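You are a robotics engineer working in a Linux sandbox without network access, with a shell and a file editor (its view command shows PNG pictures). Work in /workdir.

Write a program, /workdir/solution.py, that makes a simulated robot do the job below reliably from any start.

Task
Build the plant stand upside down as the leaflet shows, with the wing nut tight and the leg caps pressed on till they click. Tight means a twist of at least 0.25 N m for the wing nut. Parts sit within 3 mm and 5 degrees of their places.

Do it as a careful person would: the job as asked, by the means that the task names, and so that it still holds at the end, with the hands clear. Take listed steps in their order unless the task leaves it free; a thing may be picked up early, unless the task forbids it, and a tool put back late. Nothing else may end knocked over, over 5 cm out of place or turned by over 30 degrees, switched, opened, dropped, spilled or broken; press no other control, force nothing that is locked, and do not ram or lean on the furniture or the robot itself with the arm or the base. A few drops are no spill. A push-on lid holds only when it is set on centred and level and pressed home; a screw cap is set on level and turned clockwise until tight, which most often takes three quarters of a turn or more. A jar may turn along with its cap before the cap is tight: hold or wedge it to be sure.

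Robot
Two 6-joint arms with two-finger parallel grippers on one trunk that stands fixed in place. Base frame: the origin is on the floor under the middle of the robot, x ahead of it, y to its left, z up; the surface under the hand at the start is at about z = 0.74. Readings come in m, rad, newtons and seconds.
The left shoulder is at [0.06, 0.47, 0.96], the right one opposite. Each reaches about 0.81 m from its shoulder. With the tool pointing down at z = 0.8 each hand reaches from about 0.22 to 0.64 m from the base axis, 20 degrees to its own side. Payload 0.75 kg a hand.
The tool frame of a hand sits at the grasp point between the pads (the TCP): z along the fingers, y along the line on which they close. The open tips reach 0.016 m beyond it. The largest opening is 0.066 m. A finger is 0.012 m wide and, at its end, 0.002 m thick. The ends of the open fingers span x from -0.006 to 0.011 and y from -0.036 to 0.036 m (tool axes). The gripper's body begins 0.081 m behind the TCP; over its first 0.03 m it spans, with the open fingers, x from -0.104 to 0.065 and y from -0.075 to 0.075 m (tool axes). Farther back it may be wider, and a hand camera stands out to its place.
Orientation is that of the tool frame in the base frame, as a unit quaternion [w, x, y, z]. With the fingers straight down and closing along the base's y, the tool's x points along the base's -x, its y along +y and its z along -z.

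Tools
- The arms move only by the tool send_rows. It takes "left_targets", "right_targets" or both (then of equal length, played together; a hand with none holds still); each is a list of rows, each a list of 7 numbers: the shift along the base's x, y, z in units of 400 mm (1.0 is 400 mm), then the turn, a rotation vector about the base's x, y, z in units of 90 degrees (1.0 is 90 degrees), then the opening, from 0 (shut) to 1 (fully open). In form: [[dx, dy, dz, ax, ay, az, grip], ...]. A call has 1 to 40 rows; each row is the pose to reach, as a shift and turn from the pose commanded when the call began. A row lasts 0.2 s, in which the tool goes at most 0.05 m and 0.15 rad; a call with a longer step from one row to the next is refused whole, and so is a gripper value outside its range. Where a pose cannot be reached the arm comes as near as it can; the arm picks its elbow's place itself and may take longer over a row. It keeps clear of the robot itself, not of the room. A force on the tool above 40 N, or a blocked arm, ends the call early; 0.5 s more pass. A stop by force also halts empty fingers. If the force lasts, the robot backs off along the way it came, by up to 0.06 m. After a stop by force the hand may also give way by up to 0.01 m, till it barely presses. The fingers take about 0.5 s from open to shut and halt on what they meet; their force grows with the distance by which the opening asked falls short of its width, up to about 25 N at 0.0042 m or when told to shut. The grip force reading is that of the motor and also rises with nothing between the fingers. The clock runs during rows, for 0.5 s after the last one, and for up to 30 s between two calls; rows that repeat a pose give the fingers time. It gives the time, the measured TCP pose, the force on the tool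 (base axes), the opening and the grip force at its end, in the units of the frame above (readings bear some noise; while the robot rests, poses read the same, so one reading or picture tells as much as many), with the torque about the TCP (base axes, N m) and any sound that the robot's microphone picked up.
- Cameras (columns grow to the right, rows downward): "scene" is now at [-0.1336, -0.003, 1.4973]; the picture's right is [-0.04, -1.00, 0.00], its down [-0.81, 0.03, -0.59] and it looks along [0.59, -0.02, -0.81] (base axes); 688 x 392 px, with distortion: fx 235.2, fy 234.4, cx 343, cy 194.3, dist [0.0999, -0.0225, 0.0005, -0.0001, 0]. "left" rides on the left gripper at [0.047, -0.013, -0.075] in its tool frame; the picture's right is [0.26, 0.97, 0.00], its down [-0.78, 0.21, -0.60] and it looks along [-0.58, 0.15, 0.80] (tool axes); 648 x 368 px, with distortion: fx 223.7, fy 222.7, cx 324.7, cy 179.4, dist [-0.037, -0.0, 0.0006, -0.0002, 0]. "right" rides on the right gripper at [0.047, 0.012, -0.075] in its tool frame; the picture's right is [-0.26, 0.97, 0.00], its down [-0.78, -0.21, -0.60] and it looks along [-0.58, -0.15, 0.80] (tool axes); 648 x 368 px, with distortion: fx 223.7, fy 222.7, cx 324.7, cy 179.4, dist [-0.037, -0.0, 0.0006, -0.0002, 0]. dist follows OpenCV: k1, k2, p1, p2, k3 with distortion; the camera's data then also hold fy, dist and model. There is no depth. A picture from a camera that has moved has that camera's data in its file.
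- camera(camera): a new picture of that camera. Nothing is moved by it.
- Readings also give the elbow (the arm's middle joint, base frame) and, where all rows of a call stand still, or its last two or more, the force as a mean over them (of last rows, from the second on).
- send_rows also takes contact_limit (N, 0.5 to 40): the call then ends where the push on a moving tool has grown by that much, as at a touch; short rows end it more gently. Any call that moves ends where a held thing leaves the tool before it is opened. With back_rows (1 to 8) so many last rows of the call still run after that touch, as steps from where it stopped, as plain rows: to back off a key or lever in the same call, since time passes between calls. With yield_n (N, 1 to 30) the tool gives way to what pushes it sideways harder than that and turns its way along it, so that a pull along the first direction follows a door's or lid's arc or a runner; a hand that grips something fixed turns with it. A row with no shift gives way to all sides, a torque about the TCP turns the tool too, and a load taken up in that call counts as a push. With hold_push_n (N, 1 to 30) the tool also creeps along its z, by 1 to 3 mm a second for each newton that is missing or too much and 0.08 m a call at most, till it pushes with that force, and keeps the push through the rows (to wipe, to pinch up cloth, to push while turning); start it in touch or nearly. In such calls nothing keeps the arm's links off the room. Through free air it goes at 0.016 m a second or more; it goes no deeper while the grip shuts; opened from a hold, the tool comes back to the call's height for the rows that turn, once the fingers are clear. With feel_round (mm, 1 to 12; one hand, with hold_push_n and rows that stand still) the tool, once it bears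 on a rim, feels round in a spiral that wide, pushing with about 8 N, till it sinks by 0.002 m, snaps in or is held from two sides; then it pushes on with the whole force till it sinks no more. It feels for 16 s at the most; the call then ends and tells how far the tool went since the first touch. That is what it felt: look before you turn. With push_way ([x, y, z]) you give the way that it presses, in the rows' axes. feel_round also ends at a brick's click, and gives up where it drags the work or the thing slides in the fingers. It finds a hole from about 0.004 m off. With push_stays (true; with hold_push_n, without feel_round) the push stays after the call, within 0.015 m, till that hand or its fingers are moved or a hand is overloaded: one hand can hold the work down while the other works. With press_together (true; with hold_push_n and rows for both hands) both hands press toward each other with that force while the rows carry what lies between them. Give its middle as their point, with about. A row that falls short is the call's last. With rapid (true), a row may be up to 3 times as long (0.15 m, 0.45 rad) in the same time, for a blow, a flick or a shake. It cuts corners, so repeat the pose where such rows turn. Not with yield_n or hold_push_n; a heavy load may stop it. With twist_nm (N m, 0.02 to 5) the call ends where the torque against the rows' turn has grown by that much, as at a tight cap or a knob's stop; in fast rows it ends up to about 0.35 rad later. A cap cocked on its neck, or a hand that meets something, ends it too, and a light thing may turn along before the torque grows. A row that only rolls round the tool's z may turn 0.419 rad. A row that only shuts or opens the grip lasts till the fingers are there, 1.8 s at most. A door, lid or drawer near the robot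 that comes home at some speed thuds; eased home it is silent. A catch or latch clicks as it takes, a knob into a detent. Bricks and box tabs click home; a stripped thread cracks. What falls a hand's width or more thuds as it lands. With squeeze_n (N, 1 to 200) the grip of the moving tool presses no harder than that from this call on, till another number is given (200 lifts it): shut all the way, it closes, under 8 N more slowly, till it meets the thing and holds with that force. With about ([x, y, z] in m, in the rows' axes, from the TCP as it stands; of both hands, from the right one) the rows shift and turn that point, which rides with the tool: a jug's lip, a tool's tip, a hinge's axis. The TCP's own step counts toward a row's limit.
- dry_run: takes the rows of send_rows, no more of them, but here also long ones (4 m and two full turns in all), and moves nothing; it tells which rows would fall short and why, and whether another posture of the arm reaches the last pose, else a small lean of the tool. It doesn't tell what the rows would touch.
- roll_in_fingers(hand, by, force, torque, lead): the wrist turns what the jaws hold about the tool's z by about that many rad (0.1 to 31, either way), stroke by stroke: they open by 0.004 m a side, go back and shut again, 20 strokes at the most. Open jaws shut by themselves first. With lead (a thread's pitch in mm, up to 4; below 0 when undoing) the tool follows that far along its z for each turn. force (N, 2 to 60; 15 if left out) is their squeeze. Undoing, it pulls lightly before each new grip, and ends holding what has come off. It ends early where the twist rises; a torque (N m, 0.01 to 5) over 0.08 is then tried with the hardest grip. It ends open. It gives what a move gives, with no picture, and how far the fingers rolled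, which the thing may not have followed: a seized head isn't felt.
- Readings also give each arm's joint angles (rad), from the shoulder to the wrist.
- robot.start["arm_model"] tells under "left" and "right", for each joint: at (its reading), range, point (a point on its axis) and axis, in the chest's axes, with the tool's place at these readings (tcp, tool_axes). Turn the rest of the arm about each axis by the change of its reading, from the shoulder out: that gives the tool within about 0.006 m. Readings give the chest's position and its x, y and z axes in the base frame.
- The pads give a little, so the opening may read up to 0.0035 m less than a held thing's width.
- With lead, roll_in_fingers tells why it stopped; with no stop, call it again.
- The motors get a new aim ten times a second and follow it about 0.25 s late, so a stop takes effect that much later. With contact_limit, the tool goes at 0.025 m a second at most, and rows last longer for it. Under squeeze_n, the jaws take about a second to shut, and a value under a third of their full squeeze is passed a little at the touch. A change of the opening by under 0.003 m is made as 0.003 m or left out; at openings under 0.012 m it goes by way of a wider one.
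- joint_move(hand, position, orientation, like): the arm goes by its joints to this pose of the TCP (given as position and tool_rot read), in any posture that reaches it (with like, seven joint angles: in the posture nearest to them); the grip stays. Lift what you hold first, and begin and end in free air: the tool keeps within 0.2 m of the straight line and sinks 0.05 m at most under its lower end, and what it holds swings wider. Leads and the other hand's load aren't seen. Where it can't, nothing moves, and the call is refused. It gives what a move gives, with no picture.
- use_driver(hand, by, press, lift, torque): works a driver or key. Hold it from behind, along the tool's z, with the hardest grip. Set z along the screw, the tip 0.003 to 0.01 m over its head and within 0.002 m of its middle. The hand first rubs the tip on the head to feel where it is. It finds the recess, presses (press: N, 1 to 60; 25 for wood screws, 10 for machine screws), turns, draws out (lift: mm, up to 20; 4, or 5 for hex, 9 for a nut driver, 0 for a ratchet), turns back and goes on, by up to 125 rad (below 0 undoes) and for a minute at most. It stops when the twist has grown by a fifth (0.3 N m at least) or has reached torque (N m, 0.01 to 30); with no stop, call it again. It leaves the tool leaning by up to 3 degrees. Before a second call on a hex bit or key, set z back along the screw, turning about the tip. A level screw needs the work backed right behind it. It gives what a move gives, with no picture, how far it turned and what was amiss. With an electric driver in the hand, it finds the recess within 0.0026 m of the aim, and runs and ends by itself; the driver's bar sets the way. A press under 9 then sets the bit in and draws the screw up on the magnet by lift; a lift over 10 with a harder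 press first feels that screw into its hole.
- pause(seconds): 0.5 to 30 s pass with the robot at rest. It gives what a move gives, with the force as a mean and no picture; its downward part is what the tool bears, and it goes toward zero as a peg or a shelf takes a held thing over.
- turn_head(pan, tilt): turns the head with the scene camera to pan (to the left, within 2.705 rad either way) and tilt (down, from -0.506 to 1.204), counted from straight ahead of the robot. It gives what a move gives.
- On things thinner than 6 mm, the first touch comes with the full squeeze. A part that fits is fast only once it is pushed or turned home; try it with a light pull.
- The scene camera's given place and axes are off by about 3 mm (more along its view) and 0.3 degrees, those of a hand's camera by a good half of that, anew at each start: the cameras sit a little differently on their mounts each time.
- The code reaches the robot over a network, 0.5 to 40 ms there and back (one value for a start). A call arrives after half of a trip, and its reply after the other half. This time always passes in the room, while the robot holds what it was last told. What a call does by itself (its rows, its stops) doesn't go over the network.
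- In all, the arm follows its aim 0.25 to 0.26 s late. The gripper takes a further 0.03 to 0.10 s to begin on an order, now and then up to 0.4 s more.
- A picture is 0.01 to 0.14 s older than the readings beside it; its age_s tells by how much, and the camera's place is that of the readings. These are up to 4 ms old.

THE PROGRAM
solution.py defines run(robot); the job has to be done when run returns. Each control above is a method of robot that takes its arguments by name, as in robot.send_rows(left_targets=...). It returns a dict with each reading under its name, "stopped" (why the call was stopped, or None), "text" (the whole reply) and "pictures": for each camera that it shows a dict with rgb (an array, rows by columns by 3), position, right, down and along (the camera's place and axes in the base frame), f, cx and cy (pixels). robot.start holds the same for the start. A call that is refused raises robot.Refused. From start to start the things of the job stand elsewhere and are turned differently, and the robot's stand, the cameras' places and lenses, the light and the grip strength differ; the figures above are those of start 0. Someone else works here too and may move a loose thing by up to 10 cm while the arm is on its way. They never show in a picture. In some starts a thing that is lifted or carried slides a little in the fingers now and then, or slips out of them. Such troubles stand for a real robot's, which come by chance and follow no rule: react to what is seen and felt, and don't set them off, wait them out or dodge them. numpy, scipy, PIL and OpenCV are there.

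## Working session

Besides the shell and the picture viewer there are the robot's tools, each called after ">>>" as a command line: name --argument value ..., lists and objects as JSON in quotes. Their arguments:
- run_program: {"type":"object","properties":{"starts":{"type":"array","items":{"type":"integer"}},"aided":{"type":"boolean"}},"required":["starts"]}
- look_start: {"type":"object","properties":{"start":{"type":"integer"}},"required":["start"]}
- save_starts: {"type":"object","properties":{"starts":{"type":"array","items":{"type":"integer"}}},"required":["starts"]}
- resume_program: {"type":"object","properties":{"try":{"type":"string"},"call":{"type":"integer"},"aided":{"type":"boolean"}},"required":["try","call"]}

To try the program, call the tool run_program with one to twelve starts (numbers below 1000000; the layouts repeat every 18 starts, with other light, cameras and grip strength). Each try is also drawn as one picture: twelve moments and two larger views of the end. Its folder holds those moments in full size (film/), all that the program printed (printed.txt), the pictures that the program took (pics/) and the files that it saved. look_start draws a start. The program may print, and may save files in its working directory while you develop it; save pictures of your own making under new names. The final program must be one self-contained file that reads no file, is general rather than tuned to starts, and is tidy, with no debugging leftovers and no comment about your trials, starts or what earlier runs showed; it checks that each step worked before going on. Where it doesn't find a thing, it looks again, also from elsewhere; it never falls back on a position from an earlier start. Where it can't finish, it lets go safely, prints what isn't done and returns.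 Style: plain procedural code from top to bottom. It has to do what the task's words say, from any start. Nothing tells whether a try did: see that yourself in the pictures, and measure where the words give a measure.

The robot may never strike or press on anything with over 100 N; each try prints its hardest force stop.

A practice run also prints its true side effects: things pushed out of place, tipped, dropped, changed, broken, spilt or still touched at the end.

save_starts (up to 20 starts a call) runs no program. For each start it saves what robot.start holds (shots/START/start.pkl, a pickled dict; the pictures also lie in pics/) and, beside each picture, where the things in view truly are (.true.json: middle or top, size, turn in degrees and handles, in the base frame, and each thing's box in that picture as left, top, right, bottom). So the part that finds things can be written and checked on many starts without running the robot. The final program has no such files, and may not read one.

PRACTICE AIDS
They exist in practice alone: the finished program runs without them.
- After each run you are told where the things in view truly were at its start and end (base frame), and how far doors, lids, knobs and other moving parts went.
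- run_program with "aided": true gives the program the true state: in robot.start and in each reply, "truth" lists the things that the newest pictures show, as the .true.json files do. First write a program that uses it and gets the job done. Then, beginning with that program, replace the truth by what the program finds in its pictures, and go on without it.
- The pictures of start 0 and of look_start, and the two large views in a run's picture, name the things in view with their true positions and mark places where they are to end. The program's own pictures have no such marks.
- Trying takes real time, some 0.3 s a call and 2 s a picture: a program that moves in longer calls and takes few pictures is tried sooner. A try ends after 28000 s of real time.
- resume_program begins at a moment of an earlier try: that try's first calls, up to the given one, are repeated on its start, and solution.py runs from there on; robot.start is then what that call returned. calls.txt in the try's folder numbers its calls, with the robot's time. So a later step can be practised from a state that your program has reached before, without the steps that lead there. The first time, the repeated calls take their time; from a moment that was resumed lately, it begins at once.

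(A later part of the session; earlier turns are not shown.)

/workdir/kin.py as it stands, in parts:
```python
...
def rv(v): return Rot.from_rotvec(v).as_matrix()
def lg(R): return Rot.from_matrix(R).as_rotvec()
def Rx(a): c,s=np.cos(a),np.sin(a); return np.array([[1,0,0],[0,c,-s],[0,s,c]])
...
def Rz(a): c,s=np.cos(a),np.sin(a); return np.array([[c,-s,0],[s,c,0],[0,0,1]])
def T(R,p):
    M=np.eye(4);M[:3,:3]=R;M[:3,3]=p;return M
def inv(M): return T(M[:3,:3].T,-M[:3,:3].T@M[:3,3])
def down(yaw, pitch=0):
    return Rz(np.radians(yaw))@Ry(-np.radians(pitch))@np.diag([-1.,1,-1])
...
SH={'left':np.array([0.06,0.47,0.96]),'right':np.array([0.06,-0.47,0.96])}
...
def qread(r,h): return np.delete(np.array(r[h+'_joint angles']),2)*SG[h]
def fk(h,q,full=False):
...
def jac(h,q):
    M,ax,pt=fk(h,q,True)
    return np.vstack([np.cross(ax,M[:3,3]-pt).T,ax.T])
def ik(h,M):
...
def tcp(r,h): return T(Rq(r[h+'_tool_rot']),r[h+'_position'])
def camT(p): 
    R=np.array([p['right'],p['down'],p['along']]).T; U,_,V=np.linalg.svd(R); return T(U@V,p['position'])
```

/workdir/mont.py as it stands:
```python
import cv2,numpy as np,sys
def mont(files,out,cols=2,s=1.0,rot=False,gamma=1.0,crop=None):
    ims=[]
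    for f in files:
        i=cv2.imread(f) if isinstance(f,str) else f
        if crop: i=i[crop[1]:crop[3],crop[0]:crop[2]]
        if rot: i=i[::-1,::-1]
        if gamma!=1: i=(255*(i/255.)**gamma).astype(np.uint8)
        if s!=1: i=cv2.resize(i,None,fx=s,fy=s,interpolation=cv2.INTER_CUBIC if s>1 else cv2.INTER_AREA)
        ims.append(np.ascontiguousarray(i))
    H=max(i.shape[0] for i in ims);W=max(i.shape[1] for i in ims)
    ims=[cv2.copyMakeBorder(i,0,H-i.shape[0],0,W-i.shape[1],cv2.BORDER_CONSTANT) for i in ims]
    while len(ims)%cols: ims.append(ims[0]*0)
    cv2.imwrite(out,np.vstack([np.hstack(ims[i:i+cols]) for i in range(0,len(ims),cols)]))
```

```bash
cd /workdir; python3 -c "
from kin import *
np.set_printoptions(precision=1,suppress=True,linewidth=200)
L=pickle.load(open('runs/003_start0/log.pkl','rb'))
h='right'
q0=ik(h,L[0][2])
for j in range(6):
    S=L[5+25*j:30+25*j]
    print('j',j)
    if j==0: print(' cmd',np.array([round((ik(h,M)-q0)[j]*1000) for n,h,M,r in S]))
    print(' got',np.array([round((qread(r,h)-q0)[j]*1000) for n,h,M,r in S]))
    print(' tau',np.array([round(100*(jac(h,q0).T@np.r_[r[h+'_ft_force'],r[h+'_wrist_torque']])[j]) for n,h,M,r in S]))
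    print(' others',(qread(S[-1][3],h)-q0)*1000)
print([round(r['time'],1) for n,h,M,r in L[:12]])
"
```

```text
j 0
 cmd [  4   8  12  16  20  24  32  40  32  24  20  16  12   8   4   0  -4  -8 -16 -24 -32 -24 -16  -8   0]
 got [  0   4   7  12  17  19  30  35  35  30  21  19  14  10   9   4  -2  -5 -12 -21 -31 -28 -21  -9  -2]
 tau [-33 -21   8  18 -39 -51 -12 -16  -8  20  -1  -7 -22  13  15  17  -2 -14  31 -13 -21 -21 -28 -14 -10]
 others [-1.5 -3.6  7.3 -3.  -3.3  3.6]
j 1
 got [-4 -3  6  6 10 11 22 32 32 32 32 30 30 30 30 29 20 20  8  3 -4 -4 -4 -4 -4]
 tau [  2 -25  31 -12   3 -45 -25 -32 -18  40 -21  23 116  46  27  43 -20  24  -8  29  44 -45 -13 -64 -40]
 others [ 2.5 -3.6  5.3 -2.  -4.3  2.6]
j 2
 got [  7  17  19  24  28  34  40  43  41  38  36  28  24  21  12  10   5   0  -7 -16 -21 -21 -13 -13  -2]
 tau [ -96 -124 -134 -102 -113  -84  -99   -3   98  168  137  173  155  123  197  138  188  191  189  176  223  -17  -64  -63 -100]
 others [-1.5 -0.6 -1.7 -2.  -1.3  0.6]
j 3
 got [ -2   3  10  10  16  16  24  35  33  24  24  16  16   7   7   5  -3  -3 -14 -23 -37 -31 -21 -14  -9]
 tau [ -3   7  -9  -5   0 -11   5  -5  -2  12  11   1  26  -7   6   1   8  -5  23  -8   2  13 -23  -7 -10]
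 others [ 0.5 -0.6  3.3 -9.  -1.3  3.6]
j 4
 got [ -1   3   3   4   6  24  25  31  34  27  27  20  20  15  15  -3  -3  -3 -10 -23 -23 -23 -23  -8  -8]
 tau [ 37  -7 -46 -48 -41  46   4   3  53  41  24  47  88  91 119 -39  -1  47  35  10  90  74   4  44 -47]
 others [ 0.5  3.4  1.3 -2.  -8.3  5.6]
j 5
 got [  6   6  10  10  13  13  22  39  34  31  25  25  18  11  10   4   4  -3 -16 -23 -27 -27 -25 -15   3]
 tau [ 1 -3 -2 -3 -2 -3 -2  1 -3  3  2 -4 -2  4  2 -1  1  1 -1  0 -1 -2 -3 -3 -3]
 others [ 0.5  3.4  7.3 -2.  -3.3  2.6]
[1.8, 2.8, 4.3, 6.8, 11.4, 12.3, 13.2, 14.2, 15.1, 16.0, 17.0, 17.9]
```

```bash
cd /workdir; cat > exp_common.py <<'EOF'
class X:
    def __init__(s,robot):
        s.robot=robot; s.cmd={h:[tcp(robot.start,h),1.0] for h in SH}; s.log=[]; s.last=robot.start
        s.truth=robot.start.get('truth')
    def ok(s,h,M):
        q=ik(h,M)
        return q is not None and q[1]<1.15 and q[2]>0.15 and q[4]<2.1 and abs(q[5])<2.95 and abs(q[3])<2
    def move(s,h,M,g=None,hold=0,step=0.04,**kw):
        M0,g0=s.cmd[h]; g=g0 if g is None else g
        q0=ik(h,M0);q1=ik(h,M)
        n=int(max(1,np.ceil(np.linalg.norm(M[:3,3]-M0[:3,3])/step),np.ceil(np.abs(q1-q0).sum()/0.13)))
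        n=min(n,40-hold)
        while True:
            Ms=[fk(h,q0+(q1-q0)*k/n) for k in range(1,n+1)]
            P=[M0]+Ms
            if max(np.linalg.norm(a[:3,3]-b[:3,3]) for a,b in zip(P,Ms))<0.048 and max(np.linalg.norm(lg(a[:3,:3]@b[:3,:3].T)) for a,b in zip(P,Ms))<0.145: break
            n+=1
        Ms+=[Ms[-1]]*hold
        while Ms:
            M0=s.cmd[h][0]; part,Ms=Ms[:20],Ms[20:]
            rows=[list((m[:3,3]-M0[:3,3])/0.4)+list(lg(m[:3,:3]@M0[:3,:3].T)/(np.pi/2))+[g] for m in part]
            r=s.robot.send_rows(**{h+'_targets':rows},**kw)
            s.cmd[h]=[part[-1],g]; s.last=r
            if r['stopped']: print('STOP',r['stopped'])
        s.log.append(dict(kind='move',h=h,M=M,r=r))
        return r
    def pic(s,h,name=''):
        r=s.robot.camera(camera=h)
        s.log.append(dict(kind='pic',h=h,name=name,r=s.last,pic=r['pictures'][h],truth=r.get('truth'),M=s.cmd[h][0] if h in SH else None))
        return r
    def save(s): pickle.dump(s.log,open('log.pkl','wb'))
EOF
cat > e2.py <<'EOF'
def run(robot):
    x=X(robot); rng=np.random.default_rng(1)
    th=x.truth
    top=[t for t in th if t['name']=='oak top'][0]; c=np.array(top['centre'])
    def orbit(h,c,name,n,zr,dr,yawr=150,pr=(-15,30)):
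        V=[]
        for k in range(5000):
            if len(V)>=n: break
            R=down(rng.uniform(-yawr,yawr),rng.uniform(*pr))@Rx(rng.normal(0,0.1))
            d=rng.uniform(*dr)
            dirn=R@np.array([-0.28+rng.normal(0,.06),rng.normal(0,.1),1]); dirn/=np.linalg.norm(dirn)
            p=c-d*dirn-R@np.array([0.047,0,-0.075])
            M=T(R,p)
            if p[2]>zr and x.ok(h,M) and p[0]<0.66: V.append(M)
        V.sort(key=lambda M: ik(h,M)[5])
        for M in V:
            x.move(h,M,hold=3); x.pic(h,name)
    x.move('right',T(down(0),[0.35,-0.5,1.0])); x.move('left',T(down(0),[0.35,0.5,1.0]))
    for h in SH:
        orbit(h,np.r_[c[:2],0.76],'top',14,0.9,(0.2,0.36),120)
        legs=[t for t in th if 'gold' in t['name'] and (t['centre'][1]>c[1])==(h=='left')]
        t=min(legs,key=lambda t:t['centre'][0])
        orbit(h,np.r_[t['centre'][:2],0.78],'leg',10,0.895,(0.18,0.26),170)
        x.move(h,T(down(0),[0.35,SH[h][1],1.0]))
    x.save()
EOF
cat kin.py exp_common.py e2.py > solution.py
```

```text
(no output)
```

>>> run_program --starts '[6,8]' --aided true

```text
start 6: the program ran to its end; ended at 236 s after 118 calls; force stops 0; side effects: none; picture: runs/004_start6/film.png
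truly, at the start (base frame, m): oak top middle [0.39, 0.008, 0.764], turned -90.0 degrees; short gold leg middle [0.28, 0.255, 0.8], turned -73.0 degrees; short gold leg middle [0.468, -0.33, 0.8], turned -94.0 degrees; short gold leg middle [0.31, -0.211, 0.8], turned 86.0 degrees; short gold leg middle [0.451, 0.251, 0.8], turned -6.0 degrees; clamp disc middle [0.246, 0.493, 0.748], turned 127.0 degrees; leg cap middle [0.267, -0.369, 0.75], turned 103.0 degrees; leg cap middle [0.218, 0.023, 0.75], turned -28.0 degrees; leg cap middle [0.457, -0.192, 0.75], turned 78.0 degrees; leg cap middle [0.403, -0.431, 0.75], turned -77.0 degrees; wing nut middle [0.395, 0.372, 0.753], turned 44.0 degrees; leaflet middle [0.691, -0.081, 0.873], turned -92.0 degrees
truly, at the end (base frame, m): oak top middle [0.39, 0.008, 0.764], turned -90.0 degrees; short gold leg middle [0.28, 0.255, 0.8], turned -73.0 degrees; short gold leg middle [0.468, -0.33, 0.8], turned -94.0 degrees; short gold leg middle [0.31, -0.211, 0.8], turned 86.0 degrees; short gold leg middle [0.451, 0.251, 0.8], turned -6.0 degrees; clamp disc middle [0.246, 0.493, 0.748], turned 127.0 degrees; leg cap middle [0.267, -0.369, 0.75], turned 103.0 degrees; leg cap middle [0.218, 0.023, 0.75], turned -28.0 degrees; leg cap middle [0.457, -0.192, 0.75], turned 78.0 degrees; leg cap middle [0.403, -0.431, 0.75], turned -77.0 degrees; wing nut middle [0.395, 0.372, 0.753], turned 44.0 degrees

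start 8: the program ran to its end; ended at 224 s after 115 calls; force stops 0; side effects: none; picture: runs/004_start8/film.png
truly, at the start (base frame, m): oak top middle [0.4, 0.032, 0.764], turned -86.0 degrees; short gold leg middle [0.37, 0.254, 0.8], turned 33.0 degrees; short gold leg middle [0.414, -0.216, 0.8], turned -101.0 degrees; short gold leg middle [0.572, -0.235, 0.8], turned 123.0 degrees; short gold leg middle [0.528, 0.258, 0.8], turned -126.0 degrees; clamp disc middle [0.377, 0.47, 0.748], turned -121.0 degrees; leg cap middle [0.301, -0.179, 0.75], turned 169.0 degrees; leg cap middle [0.328, -0.321, 0.75], turned -158.0 degrees; leg cap middle [0.423, -0.348, 0.75], turned 67.0 degrees; leg cap middle [0.302, -0.46, 0.75], turned -63.0 degrees; wing nut middle [0.509, 0.378, 0.753], turned -30.0 degrees; leaflet middle [0.758, 0.002, 0.873], turned -93.0 degrees
truly, at the end (base frame, m): oak top middle [0.4, 0.032, 0.764], turned -86.0 degrees; short gold leg middle [0.37, 0.254, 0.8], turned 33.0 degrees; short gold leg middle [0.414, -0.216, 0.8], turned -101.0 degrees; short gold leg middle [0.572, -0.235, 0.8], turned 123.0 degrees; short gold leg middle [0.528, 0.258, 0.8], turned -126.0 degrees; clamp disc middle [0.377, 0.47, 0.748], turned -121.0 degrees; leg cap middle [0.301, -0.179, 0.75], turned 169.0 degrees; leg cap middle [0.328, -0.321, 0.75], turned -158.0 degrees; leg cap middle [0.423, -0.348, 0.75], turned 67.0 degrees; leg cap middle [0.302, -0.46, 0.75], turned -63.0 degrees; wing nut middle [0.509, 0.378, 0.753], turned -30.0 degrees
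```

```bash
cd /workdir; df -h . | tail -1; du -sh runs/004_start6; python3 -c "
from kin import *
from mont import *
L=[e for e in pickle.load(open('runs/004_start8/log.pkl','rb')) if e['kind']=='pic']
ims=[e['pic']['rgb'][:240,130:520,::-1] for e in L if e['name']=='leg']
mont(ims[:12],'v/a.png',3,1.4)
"
```

```text
/dev/vda        252G  1.6G   80G   2% /
54M	runs/004_start6
```

View /workdir/v/a.png

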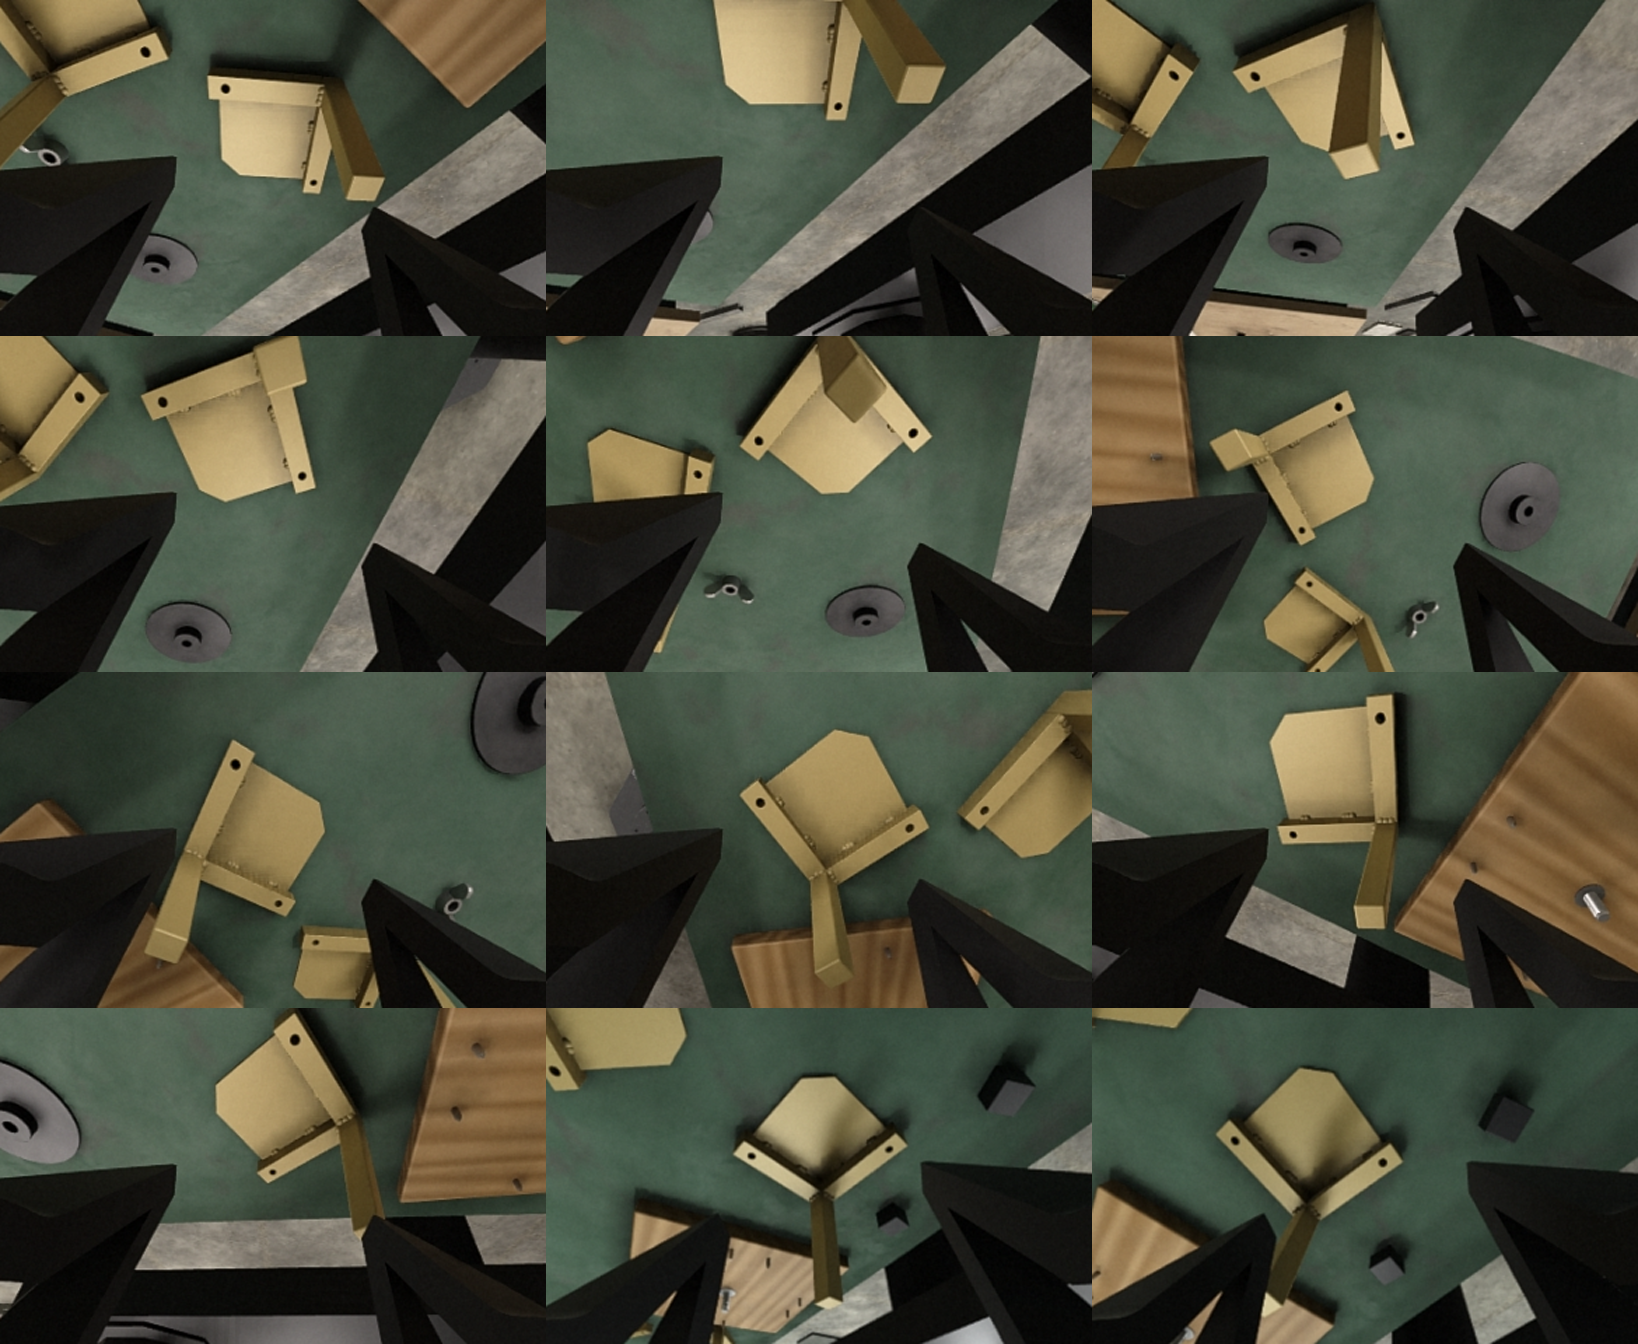

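```bash
cd /workdir; cat > vis.py <<'EOF'
import cv2
from kin import *
def xf(M,P): return P@M[:3,:3].T+M[:3,3]
def twist(M,x):
    return M@T(rv(x[3:]),x[:3])
def project(v,P):
    z=np.maximum(P[...,2],1e-3); x=P[...,0]/z; y=P[...,1]/z
    k1,k2,p1,p2=v['dist'][:4]; r2=np.minimum(x*x+y*y,3.5); g=1+k1*r2+k2*r2*r2
    return np.stack([v['f']*(x*g+2*p1*x*y+p2*(r2+2*x*x))+v['cx'],v['fy']*(y*g+p1*(r2+2*y*y)+2*p2*x*y)+v['cy']],-1)
def rays(v,uv):
    K=np.array([[v['f'],0,v['cx']],[0,v['fy'],v['cy']],[0,0,1]])
    n=cv2.undistortPoints(np.asarray(uv,float).reshape(-1,1,2),K,np.asarray(v['dist'],float)).reshape(-1,2)
    return np.c_[n,np.ones(len(n))]
def prism(poly,z0,z1):
    poly=np.array(poly,float); e=np.roll(poly,-1,0)-poly; n=np.c_[e[:,1],-e[:,0]]; n/=np.linalg.norm(n,axis=1)[:,None]
    return np.vstack([np.c_[n,np.zeros(len(n)),(n*poly).sum(1)],[0,0,1,z1],[0,0,-1,-z0]])
def rect(x0,x1,y0,y1): return [(x0,y0),(x1,y0),(x1,y1),(x0,y1)]
def ngon(x,y,r,n=16): a=np.arange(n)*2*np.pi/n; return np.c_[x+r*np.cos(a),y+r*np.sin(a)]
def line(a,b,step,tag=0):
    a,b=np.array(a,float),np.array(b,float); L=np.linalg.norm(b-a); n=max(1,round(L/step))
    t=(np.arange(n)+.5)/n
    return np.c_[a+t[:,None]*(b-a),np.tile((b-a)/L,(n,1)),np.zeros(n),np.full(n,tag)]
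def ring(x,y,z,r,n,tag=0):
    a=(np.arange(n)+.5)*2*np.pi/n
    return np.c_[x+r*np.cos(a),y+r*np.sin(a),np.full(n,z),-np.sin(a),np.cos(a),np.zeros(n),np.zeros(n),np.full(n,tag)]
def rod(x,y,z0,z1,r,step,tag=0):
    e=line((x,y,z0),(x,y,z1),step,tag); f=e.copy(); e[:,6]=r; f[:,6]=-r
    return np.vstack([e,f])
def edge_points(E,eye):
    side=np.cross(E[:,3:6],eye-E[:,:3]); side/=np.linalg.norm(side,axis=1)[:,None]+1e-12
    return E[:,:3]+side*E[:,6:7]
def hidden(P,eye,solids,shrink=0.0003):
    out=np.zeros(len(P),bool); D=eye-P
    for S in solids:
        num=S[:,3]-shrink-P@S[:,:3].T; den=D@S[:,:3].T
        den=np.where(np.abs(den)<1e-12,1e-12,den); t=num/den
        lo=np.where(den<0,t,0).max(1); hi=np.where(den>0,t,1).min(1)
        out|=np.maximum(lo,0)<np.minimum(hi,1)
    return out
def view(p):
    v=dict(p); rgb=p['rgb'].astype(np.float32)
    lin=cv2.GaussianBlur(rgb,(0,0),0.6)
    v['img']=lin; v['T']=camT(p); v['blind']=np.zeros(rgb.shape[:2],bool)
    return v
def sample(img,uv):
    s=uv.shape[:-1]; m=uv.reshape(-1,2).astype(np.float32); n=len(m); pad=-n%256
    m=np.vstack([m,np.zeros((pad,2),np.float32)]).reshape(-1,256,2)
    o=cv2.remap(img,m,None,cv2.INTER_LINEAR,borderMode=cv2.BORDER_REPLICATE)
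    return o.reshape((n+pad,)+img.shape[2:])[:n].reshape(s+img.shape[2:])
def visible(v,model,M,others=()):
    eye=inv(M)[:3,3]; E=model['edges']; P=edge_points(E,eye)
    Pc=xf(M,P); uv=project(v,Pc); H,W=v['blind'].shape
    ok=(Pc[:,2]>0.02)&(uv[:,0]>2)&(uv[:,0]<W-3)&(uv[:,1]>2)&(uv[:,1]<H-3)
    i=np.flatnonzero(ok); i=i[~v['blind'][uv[i,1].astype(int),uv[i,0].astype(int)]]
    i=i[~hidden(P[i],eye,model['solids'])]
    for m,O in others:
        Oi=inv(O); i=i[~hidden(xf(Oi,Pc[i]),Oi[:3,3],m['solids'],-0.001)]
    t=project(v,xf(M,P[i]+1e-4*E[i,3:6]))-uv[i]; L=np.linalg.norm(t,axis=1); t/=L[:,None]+1e-12
    k=L>0.25*1e-4*v['f']/Pc[i,2]
    return i[k],P[i][k],uv[i][k],np.c_[-t[k,1],t[k,0]]
def profile(v,uv,nrm,R):
    s=np.arange(-2*R-2,2*R+3)*0.5; tan=np.c_[nrm[:,1],-nrm[:,0]]
    pts=uv[:,None,None]+s[None,:,None,None]*nrm[:,None,None]+np.array([-1,0,1.])[None,None,:,None]*tan[:,None,None]
    I=sample(v['img'],pts).mean(2)
    d=I[:,2:]-I[:,:-2]; lum=d.mean(2); chroma=d-lum[...,None]
    g=np.sqrt(lum**2+3*(chroma**2).sum(2))
    level=I.mean(2); 
    return s[1:-1],g/(level.mean(1)[:,None]*0.5+20)
def peaks(s,g,floor=0.04):
    a,b,c=g[:,:-2],g[:,1:-1],g[:,2:]
    is_peak=(b>a)&(b>=c)&(b>floor)
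    off=s[1:-1]+0.25*(a-c)/np.minimum(a-2*b+c,-1e-9)
    return np.where(is_peak,off,0),np.where(is_peak,b,0)
def match(v,uv,nrm,R,sig):
    off,st=peaks(*profile(v,uv,nrm,R))
    sc=np.minimum(st,0.6)*np.exp(-0.5*(off/sig)**2); j=sc.argmax(1); k=np.arange(len(j))
    return off[k,j],st[k,j]
def jacobian(v,M,P,nrm):
    Pc=xf(M,P); uv=project(v,Pc)
    G=np.stack([((project(v,Pc+1e-5*M[:3,k])-uv)*nrm).sum(1)/1e-5 for k in range(3)],1)
    return np.c_[G,np.cross(P,G)]
def diff(A,B):
    D=inv(A)@B; return np.r_[D[:3,3],lg(D[:3,:3])]
def refine(v,model,M,prior=None,info=None,others=(),scales=(6,4,2.5,1.5,1,1)):
    prior=M if prior is None else prior
    if info is None: info=np.diag([1/0.02**2]*3+[1/0.1**2]*3)
    for sig in scales:
        i,P,uv,nrm=visible(v,model,M,others)
        if len(i)<6: return M,dict(n=0,good=0,rms=9,H=info*0,i=i,uv=uv,nrm=nrm,off=np.zeros(len(i)),w=np.zeros(len(i)),P=P)
        off,st=match(v,uv,nrm,int(2*sig+1),sig); J=jacobian(v,M,P,nrm)
        w0=np.minimum(st/0.2,1); e=diff(prior,M); x=np.zeros(6)
        for c in (sig*2,sig,sig*.6,sig*.6):
            r=off-J@x; w=w0/(1+(r/c)**2)**2/(0.5*max(1,sig/2))**2
            H=J.T@(J*w[:,None]); x=np.linalg.solve(H+info,J.T@(w*off)-info@e)
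        M=twist(M,x)
    r=off-J@x; good=(np.abs(r)<1)&(st>0.06)
    return M,dict(n=len(i),good=good.mean(),rms=np.sqrt(np.mean(r[good]**2)) if good.any() else 9,H=H,i=i,uv=uv+nrm*(J@x)[:,None],nrm=nrm,off=r,w=w,P=P)
def edge_maps(v,blur):
    key=('maps',blur)
    if key not in v:
        I=v['img']; lum=I.mean(2); F=np.dstack([lum,(I-lum[...,None])*1.73])
        gx=cv2.Sobel(F,cv2.CV_32F,1,0)/8; gy=cv2.Sobel(F,cv2.CV_32F,0,1)/8
        a,b,c=(gx*gx).sum(2),(gx*gy).sum(2),(gy*gy).sum(2)
        ang=0.5*np.arctan2(2*b,a-c); mag=np.sqrt(a+c)/(cv2.GaussianBlur(lum,(0,0),2)*0.5+20)
        mag=np.clip((mag-0.03)/0.2,0,1)
        maps=[cv2.GaussianBlur((mag*np.cos(ang-k*np.pi/8)**8).astype(np.float32),(0,0),blur)*blur for k in range(8)]
        maps=np.array([m-cv2.GaussianBlur(m,(0,0),3*blur+3)*0.7 for m in maps]); maps[:,v['blind']]=0; maps[:,[0,-1],:]=0; maps[:,:,[0,-1]]=0
        v[key]=maps
    return v[key]
def search(v,model,C,O,span,step,yaws,blur=2,others=(),keep=4):
    maps=edge_maps(v,blur); Ci=inv(C); g=np.arange(-round(span/step),round(span/step)+1)*step
    shift=np.array([(a,b,0) for a in g for b in g]); H,W=maps.shape[1:]; out=[]
    for yaw in yaws:
        A=T(Rz(yaw)@O[:3,:3],O[:3,3]); M=Ci@A
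        eye=inv(M)[:3,3]; E=model['edges'][::max(1,len(model['edges'])//250)]; P=edge_points(E,eye)
        k=~hidden(P,eye,model['solids']); Pc=xf(M,P[k])
        t=project(v,xf(M,P[k]+1e-4*E[k,3:6]))-project(v,Pc)
        b=np.round(np.arctan2(t[:,0],-t[:,1])/(np.pi/8)).astype(int)%8
        uv=project(v,Pc[None]+(shift@Ci[:3,:3].T)[:,None])
        sc=maps[b[None],np.clip(np.rint(uv[...,1]),0,H-1).astype(int),np.clip(np.rint(uv[...,0]),0,W-1).astype(int)].mean(1)
        j=sc.argmax(); A[:3,3]+=shift[j]; out.append((sc[j],A))
    out.sort(key=lambda a:-a[0]); return out[:keep]
def draw(v,fits,s=2,gamma=1):
    im=cv2.resize((255*(v['rgb'][...,::-1]/255.)**gamma).astype(np.uint8),None,fx=s,fy=s,interpolation=cv2.INTER_CUBIC)
    for f in fits:
        for p,o,w in zip(f['uv'],f['off'],f['w']):
            cv2.circle(im,(int((p[0]+.5)*s*16-8),int((p[1]+.5)*s*16-8)),14,(0,255,0) if abs(o)<1 and w>0.3 else (0,0,255),-1,cv2.LINE_AA,4)
    return im
EOF
cat > models.py <<'EOF'
from vis import *
def leg_model(a=0.008,h=0.12,L=0.088,rh=0.016,hx=0.076,hr=0.0032,pl=0.080,ch=0.012,pt=0.002):
    st=0.004; E=[]
    for k,(p,q) in enumerate(zip(rect(-a,a,-a,a),np.roll(rect(-a,a,-a,a),-1,0))):
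        E+=[line((*p,h),(*q,h),0.0027,1),line((*p,0 if k==0 else rh+0.004),(*p,h-0.002),st,2)]
    for sw in (0,1):
        F=[line((-a,-a,0),(L,-a,0),st,3),line((a,-a,rh),(L,-a,rh),st,4),line((a+0.004,a,rh),(L,a,rh),st,5),line((L,-a,rh),(L,a,rh),st,6),line((L,-a,0),(L,a,0),st,7),
           line((L,-a,0),(L,-a,rh),st,8),line((L,a,0),(L,a,rh),st,9),ring(hx,0,rh,hr,8,10),line((pl,a+0.002,pt),(pl,pl-ch,pt),st,11)]
        F=np.vstack(F); E.append(F[:,[1,0,2,4,3,5,6,7]] if sw else F)
    E.append(line((pl,pl-ch,pt),(pl-ch,pl,pt),st,12))
    S=[prism(rect(-a,a,-a,a),0,h),prism(rect(-a,L,-a,a),0,rh),prism(rect(-a,a,-a,L),0,rh),prism([(0,0),(pl,0),(pl,pl-ch),(pl-ch,pl),(0,pl)],0,pt)]
    return dict(edges=np.vstack(E),solids=S)
def top_model(a=0.118,th=0.018,pins=False,pa=0.1,pb=0.024,pr=0.002,ph=0.011,sr=0.005,sh=0.03,wr=0.012,wh=0.001):
    E=[];S=[prism(rect(-a,a,-a,a),-th,0)]
    for p,q in zip(rect(-a,a,-a,a),np.roll(rect(-a,a,-a,a),-1,0)):
        E+=[line((*p,0),(*q,0),0.005,1),line((*p,-th),(*q,-th),0.01,2)]
    if pins:
        for x,y in [(sx*u,sy*w) for u,w in ((pa,pb),(pb,pa)) for sx in (-1,1) for sy in (-1,1)]:
            E+=[rod(x,y,0.001,ph-0.003,pr,0.002,3)]
        E+=[rod(0,0,0.002,sh-0.002,sr,0.003,4),ring(0,0,wh,wr,20,5)]; S.append(prism(ngon(0,0,sr),0,sh))
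    return dict(edges=np.vstack(E),solids=S)
def truth_pose(t):
    R=Rz(np.radians(t['yaw'])); c=np.array(t['centre'],float); c[2]=t['foot_top_z'][0]
    if 'top' in t['name']: c[2]+=0.018
    if 'gold' in t['name']: c+=R@[-0.04,0.04,0]; R=R@Rz(-np.pi/2)
    return T(R,c)
EOF
cat > t1.py <<'EOF'
from models import *
from mont import *
import json
L=[e for e in pickle.load(open('runs/004_start8/log.pkl','rb')) if e['kind']=='pic']
th=json.load(open('shots/8/pics/000_scene.true.json'))['things']
ims=[]
for e in L[:3]+L[14:17]:
    v=view(e['pic']); fs=[]
    for t in th[:5]:
        m=top_model(pins=True) if 'top' in t['name'] else leg_model()
        i,P,uv,n=visible(v,m,inv(v['T'])@truth_pose(t)); fs.append(dict(uv=uv,off=0*i,w=0*i+1))
    ims.append(draw(v,fs,1))
mont(ims,'v/a.png',2)
EOF
python3 t1.py
```

```text
(no output)
```

View /workdir/v/a.png

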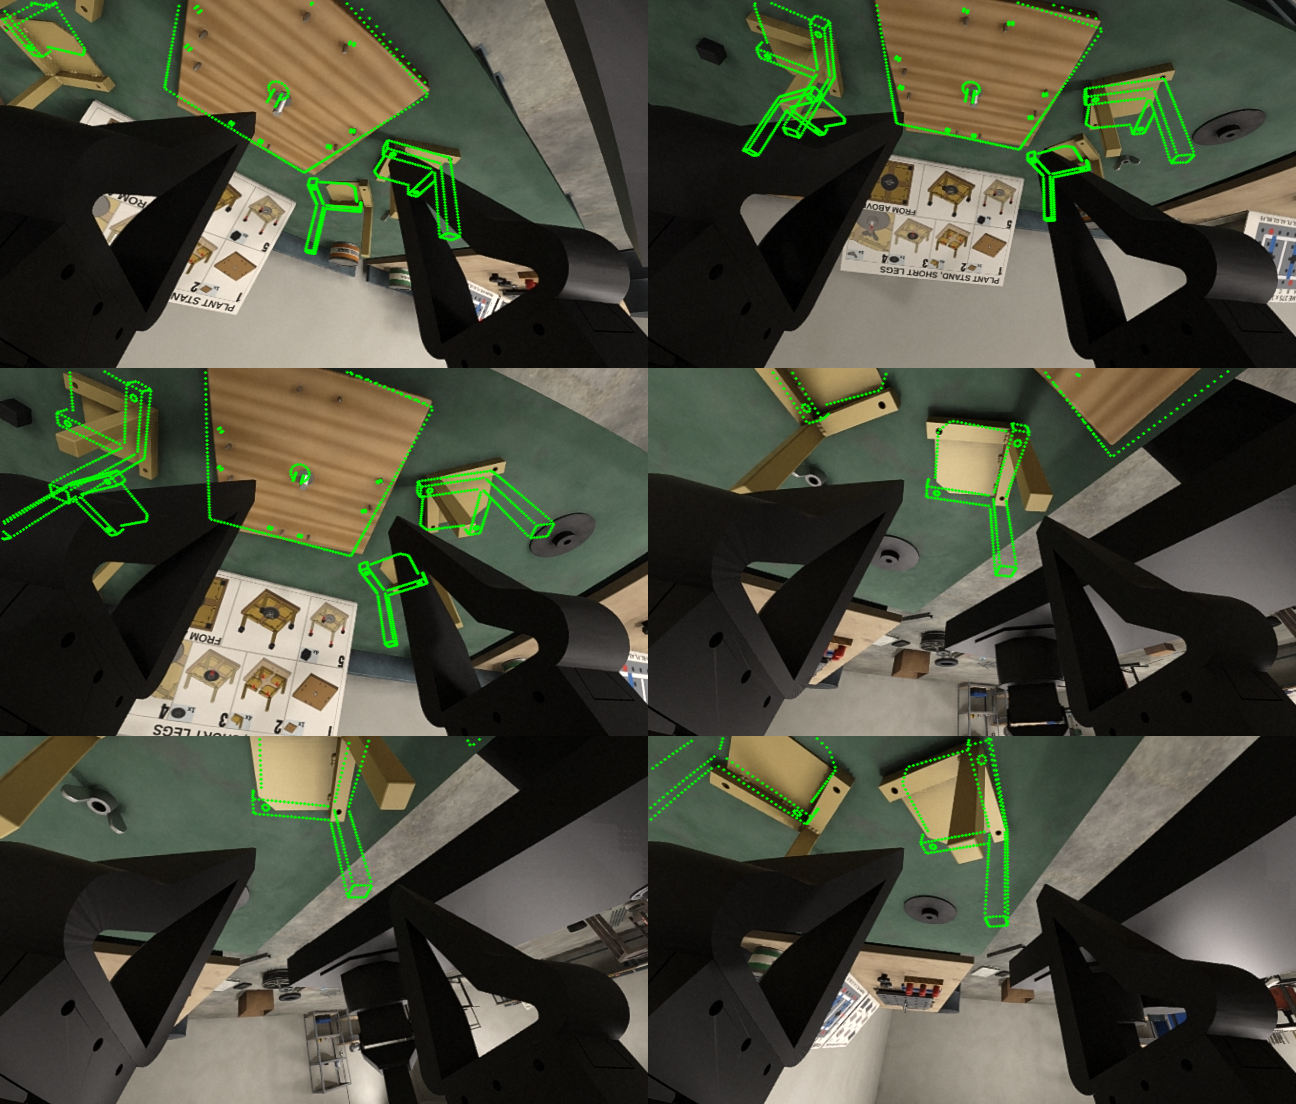

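```bash
cd /workdir; sed -i "s/c+=R@\[-0.04,0.04,0\]; R=R@Rz(-np.pi\/2)/c+=R@[-0.04,-0.04,0]/" models.py
cat > t2.py <<'EOF'
from models import *
from mont import *
import json
np.set_printoptions(precision=1,suppress=True,linewidth=200)
D=[];ims=[]
for run,s in (('004_start8',8),('004_start6',6)):
    L=[e for e in pickle.load(open(f'runs/{run}/log.pkl','rb')) if e['kind']=='pic']
    th=json.load(open(f'shots/{s}/pics/000_scene.true.json'))['things']
    mask={}
    for h in SH:
        A=np.array([e['pic']['rgb'].mean(2) for e in L if e['h']==h]); m=(np.percentile(A,85,axis=0)<55).astype(np.uint8)
        m[:90]=0
        mask[h]=cv2.dilate(cv2.morphologyEx(m,cv2.MORPH_CLOSE,np.ones((15,15))),np.ones((9,9)))>0
    for e in L:
        v=view(e['pic']); v['blind']=mask[e['h']]
        if e['name']=='top': t=th[0]; m=top_model()
        else:
            legs=[t for t in th if 'gold' in t['name'] and (t['centre'][1]>th[0]['centre'][1])==(e['h']=='left')]
            t=min(legs,key=lambda t:t['centre'][0]); m=leg_model()
        O=truth_pose(t); y0=0
        best=None
        for sc,A in search(v,m,v['T'],O,0.03,0.003,np.radians(np.arange(-6,7,2)),blur=3,keep=3):
            M,f=refine(v,m,inv(v['T'])@A,scales=(10,8,6,4,3,2.5,1.5,1,1))
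            if best is None or f['good']>best[1]['good']: best=M,f
        M,f=best
        C=O@inv(M); Tr=tcp(e['r'],e['h']); Tt=C@inv(v['T'])@Tr
        print(s,e['h'],e['name'],f['n'],round(f['good'],2),round(f['rms'],2),(Tt[:3,3]-Tr[:3,3])*1000,np.degrees(lg(Tt[:3,:3]@Tr[:3,:3].T))) if len(D)<30 else 0
        D.append(dict(e=e,s=s,M=M,O=O,good=f['good'],blind=v['blind'])); ims.append(draw(v,[f],2)[:480,200:1100])
pickle.dump(D,open('d1.pkl','wb'))
mont([ims[i] for i in (1,2,14,19)],'v/a.png',2,0.9)
EOF
time python3 t2.py
```

```text
8 left top 142 1.0 0.17 [-4.2 -4.5  3.7] [ 1.7  0.8 -4.8]
8 left top 150 1.0 0.13 [-5.2 -4.1  3.1] [ 2.4  0.3 -4.5]
8 left top 145 0.97 0.24 [-2.3 -4.   4.3] [ 0.6  0.2 -5.1]
8 left top 134 1.0 0.12 [-3.6 -2.1  3.7] [ 0.8 -0.4 -5.1]
8 left top 142 1.0 0.2 [-3.4 -1.   2.7] [ 1.3 -0.9 -5. ]
8 left top 112 1.0 0.07 [-2.8 -1.2  3.7] [-0.1  0.2 -5.2]
8 left top 146 0.9 0.29 [-6.4 -4.8  1.3] [ 1.5 -2.7 -4.7]
8 left top 98 1.0 0.06 [-2.6 -1.3  3.7] [-0.3  0.  -5.2]
8 left top 94 1.0 0.1 [-2.  -0.3  3.9] [-0.2 -0.3 -5.1]
8 left top 143 1.0 0.12 [-1.  -0.8  3.9] [ 0.1  0.  -5.2]
8 left top 109 1.0 0.1 [-0.9  0.7  3.3] [-0.2 -1.1 -5.1]
8 left top 114 1.0 0.11 [-1.1  1.5  2.2] [-0.4 -2.3 -4.7]
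8 left top 190 0.99 0.22 [-1.1  0.9  3.2] [-0.9 -2.4 -4.7]
8 left top 152 0.98 0.13 [-0.4  1.4  3.2] [-0.6 -1.6 -4.9]
8 left leg 258 0.81 0.38 [ 0.9 -4.6  2.8] [-0.8  0.9 -5.4]
8 left leg 159 0.7 0.39 [ 5.4 -3.5  5. ] [-2.8  1.6 -5.5]
8 left leg 266 0.8 0.37 [ 0.3 -6.4  3.2] [-0.1  2.3 -5. ]
8 left leg 182 0.81 0.25 [ 1.2 -2.4  2.9] [-0.6  0.4 -5.6]
8 left leg 206 0.7 0.32 [-0.8 -1.  -1.8] [-1.1  1.  -5.4]
8 left leg 159 0.8 0.28 [-1.5 -3.4  3.2] [-1.   0.7 -5.3]
8 left leg 244 0.86 0.29 [-3.   0.6  2.9] [-0.9  0.2 -5.6]
8 left leg 243 0.85 0.33 [-0.9  3.1  3. ] [-1.1 -0.3 -5.5]
8 left leg 266 0.8 0.38 [ 1.5 -0.7  3.6] [-1.2  0.2 -5.4]
8 left leg 241 0.8 0.31 [ 2.2 -1.5  2.6] [-2.2  0.1 -5. ]
8 right top 142 1.0 0.14 [-0.3 -1.5 -1.7] [-1.1 -0.6 -0.4]
8 right top 146 0.93 0.17 [-1.2 -0.6 -0.3] [-0.2 -0.9 -0.1]
8 right top 144 1.0 0.09 [-0.5 -0.1  0.3] [-0.4 -1.3 -0.5]
8 right top 180 0.87 0.17 [-2.3  0.6  1.1] [ 0.1 -0.9  0.1]
8 right top 164 1.0 0.16 [-0.3 -0.4  0.7] [-0.3 -1.2 -0.5]
8 right top 90 1.0 0.13 [-1.4  0.2 -0.5] [-0.8 -1.4 -0.6]
real	0m26.699s
user	0m25.456s
sys	0m1.515s
```

View /workdir/v/a.png

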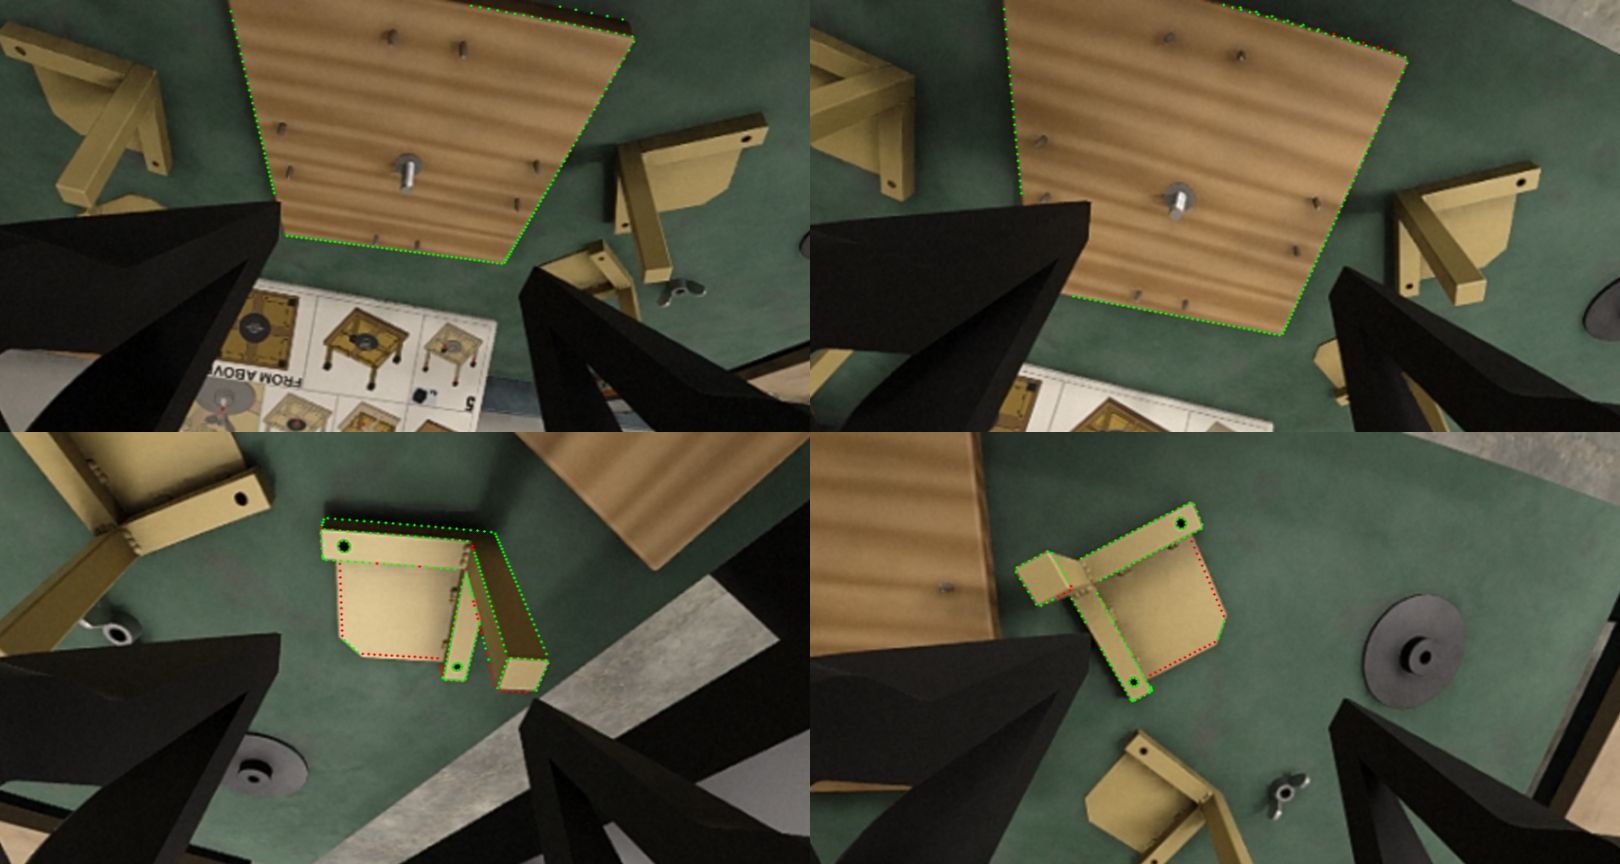

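```bash
cd /workdir; cat > e3.py <<'EOF'
def run(robot):
    x=X(robot); rng=np.random.default_rng(1)
    th=x.truth
    top=[t for t in th if t['name']=='oak top'][0]; c=np.array(top['centre'])
    legs=[np.array(t['centre']) for t in th if 'gold' in t['name']]
    def orbit(h,c,name,n,zr,dr,yawr=150,pr=(-15,40)):
        V=[]
        for k in range(20000):
            if len(V)>=n: break
            R=down(rng.uniform(-yawr,yawr),rng.uniform(*pr))@Rx(rng.normal(0,0.1))
            d=rng.uniform(*dr)
            dirn=R@np.array([-0.35+rng.normal(0,.1),rng.normal(0,.05),1]); dirn/=np.linalg.norm(dirn)
            p=c-d*dirn-R@np.array([0.047,0,-0.075])
            M=T(R,p)
            cam=p+R@np.array([0.065,0,-0.075])
            if p[2]>zr and cam[2]>zr+0.01 and x.ok(h,M) and p[0]<0.66 and all(np.linalg.norm((p-R[:,2]*s-l)[:2])>0.17 for l in legs for s in (0,0.1)): V.append(M)
        V.sort(key=lambda M: ik(h,M)[5]); print(name,len(V))
        for M in V:
            x.move(h,T(np.eye(3),[0,0,0.04])@x.cmd[h][0]) if x.ok(h,T(np.eye(3),[0,0,0.04])@x.cmd[h][0]) else 0
            U=T(np.eye(3),[0,0,0.10 if M is V[0] else 0.04])@M
            if x.ok(h,U): x.move(h,U)
            x.move(h,M,hold=3); x.pic(h,name)
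        x.move(h,T(np.eye(3),[0,0,0.1])@x.cmd[h][0]) if x.ok(h,T(np.eye(3),[0,0,0.1])@x.cmd[h][0]) else 0
    x.move('right',T(down(0),[0.35,-0.5,1.0])); x.move('left',T(down(0),[0.35,0.5,1.0]))
    get=lambda n:[np.array(t['centre']) for t in th if t['name']==n]
    orbit('left',get('clamp disc')[0],'disc',8,0.785,(0.11,0.16))
    orbit('left',get('wing nut')[0],'nut',12,0.785,(0.10,0.14))
    orbit('right',get('leg cap')[3],'cap',10,0.785,(0.10,0.14))
    x.move('left',T(down(0),[0.35,0.5,1.0])); x.move('right',T(down(0),[0.35,-0.5,1.0]))
    legs=[]
    orbit('left',np.r_[c[:2],0.77],'stud',6,0.81,(0.11,0.16),25,(0,30))
    x.move('left',T(down(0),[0.35,0.3,1.05]))
    for h in SH:
        x.move(h,T(down(0,70),[0.55,SH[h][1]*0.5,1.15]))
        for g in (1,0.7,0.4,0.25,0):
            x.move(h,x.cmd[h][0],g,hold=4); x.pic(h,'finger')
    x.move('right',T(down(60,50),[0.38,-0.15,1.0]),1)
    for yaw,g in ((-30,1),(-30,0.25),(-120,1),(-210,1)):
        x.move('left',T(down(yaw),[0.42,0.02,1.0]),g,hold=3); x.pic('right','other')
    x.save()
EOF
cat kin.py exp_common.py e3.py > solution.py
```

```text
(no output)
```

>>> run_program --starts '[5]' --aided true

```text
start 5: the program crashed; ended at 326 s after 189 calls; force stops 0; side effects: none; picture: runs/005_start5/film.png
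truly, at the start (base frame, m): oak top middle [0.41, 0.075, 0.764], turned -90.0 degrees; short gold leg middle [0.34, 0.26, 0.8], turned -87.0 degrees; short gold leg middle [0.335, -0.165, 0.8], turned -16.0 degrees; short gold leg middle [0.491, -0.155, 0.8], turned 92.0 degrees; short gold leg middle [0.515, 0.294, 0.8], turned 113.0 degrees; clamp disc middle [0.365, 0.561, 0.748], turned -106.0 degrees; leg cap middle [0.558, -0.327, 0.75], turned 116.0 degrees; leg cap middle [0.37, -0.303, 0.75], turned 82.0 degrees; leg cap middle [0.33, -0.259, 0.75], turned -170.0 degrees; leg cap middle [0.315, -0.394, 0.75], turned 27.0 degrees; wing nut middle [0.247, 0.464, 0.753], turned -98.0 degrees; leaflet middle [0.703, 0.037, 0.873], turned -91.0 degrees
truly, at the end (base frame, m): oak top middle [0.41, 0.075, 0.764], turned -90.0 degrees; short gold leg middle [0.34, 0.26, 0.8], turned -87.0 degrees; short gold leg middle [0.335, -0.165, 0.8], turned -16.0 degrees; short gold leg middle [0.491, -0.155, 0.8], turned 92.0 degrees; short gold leg middle [0.515, 0.294, 0.8], turned 113.0 degrees; clamp disc middle [0.365, 0.561, 0.748], turned -106.0 degrees; leg cap middle [0.558, -0.327, 0.75], turned 116.0 degrees; leg cap middle [0.37, -0.303, 0.75], turned 82.0 degrees; leg cap middle [0.33, -0.259, 0.75], turned -170.0 degrees; leg cap middle [0.315, -0.394, 0.75], turned 27.0 degrees; wing nut middle [0.247, 0.464, 0.753], turned -98.0 degrees; leaflet middle [0.703, 0.037, 0.873], turned -91.0 degrees
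disc 8
nut 12
cap 10
stud 6
Traceback (most recent call last):
  File "solution.py", line 111, in run
    x.move('left',T(down(yaw),[0.42,0.02,1.0]),g,hold=3); x.pic('right','other')
    ~~~~~~^^^^^^^^^^^^^^^^^^^^^^^^^^^^^^^^^^^^^^^^^^^^^^
  File "solution.py", line 52, in move
    n=int(max(1,np.ceil(np.linalg.norm(M[:3,3]-M0[:3,3])/step),np.ceil(np.abs(q1-q0).sum()/0.13)))
                                                                              ~~^~~
TypeError: unsupported operand type(s) for -: 'NoneType' and 'float'
```

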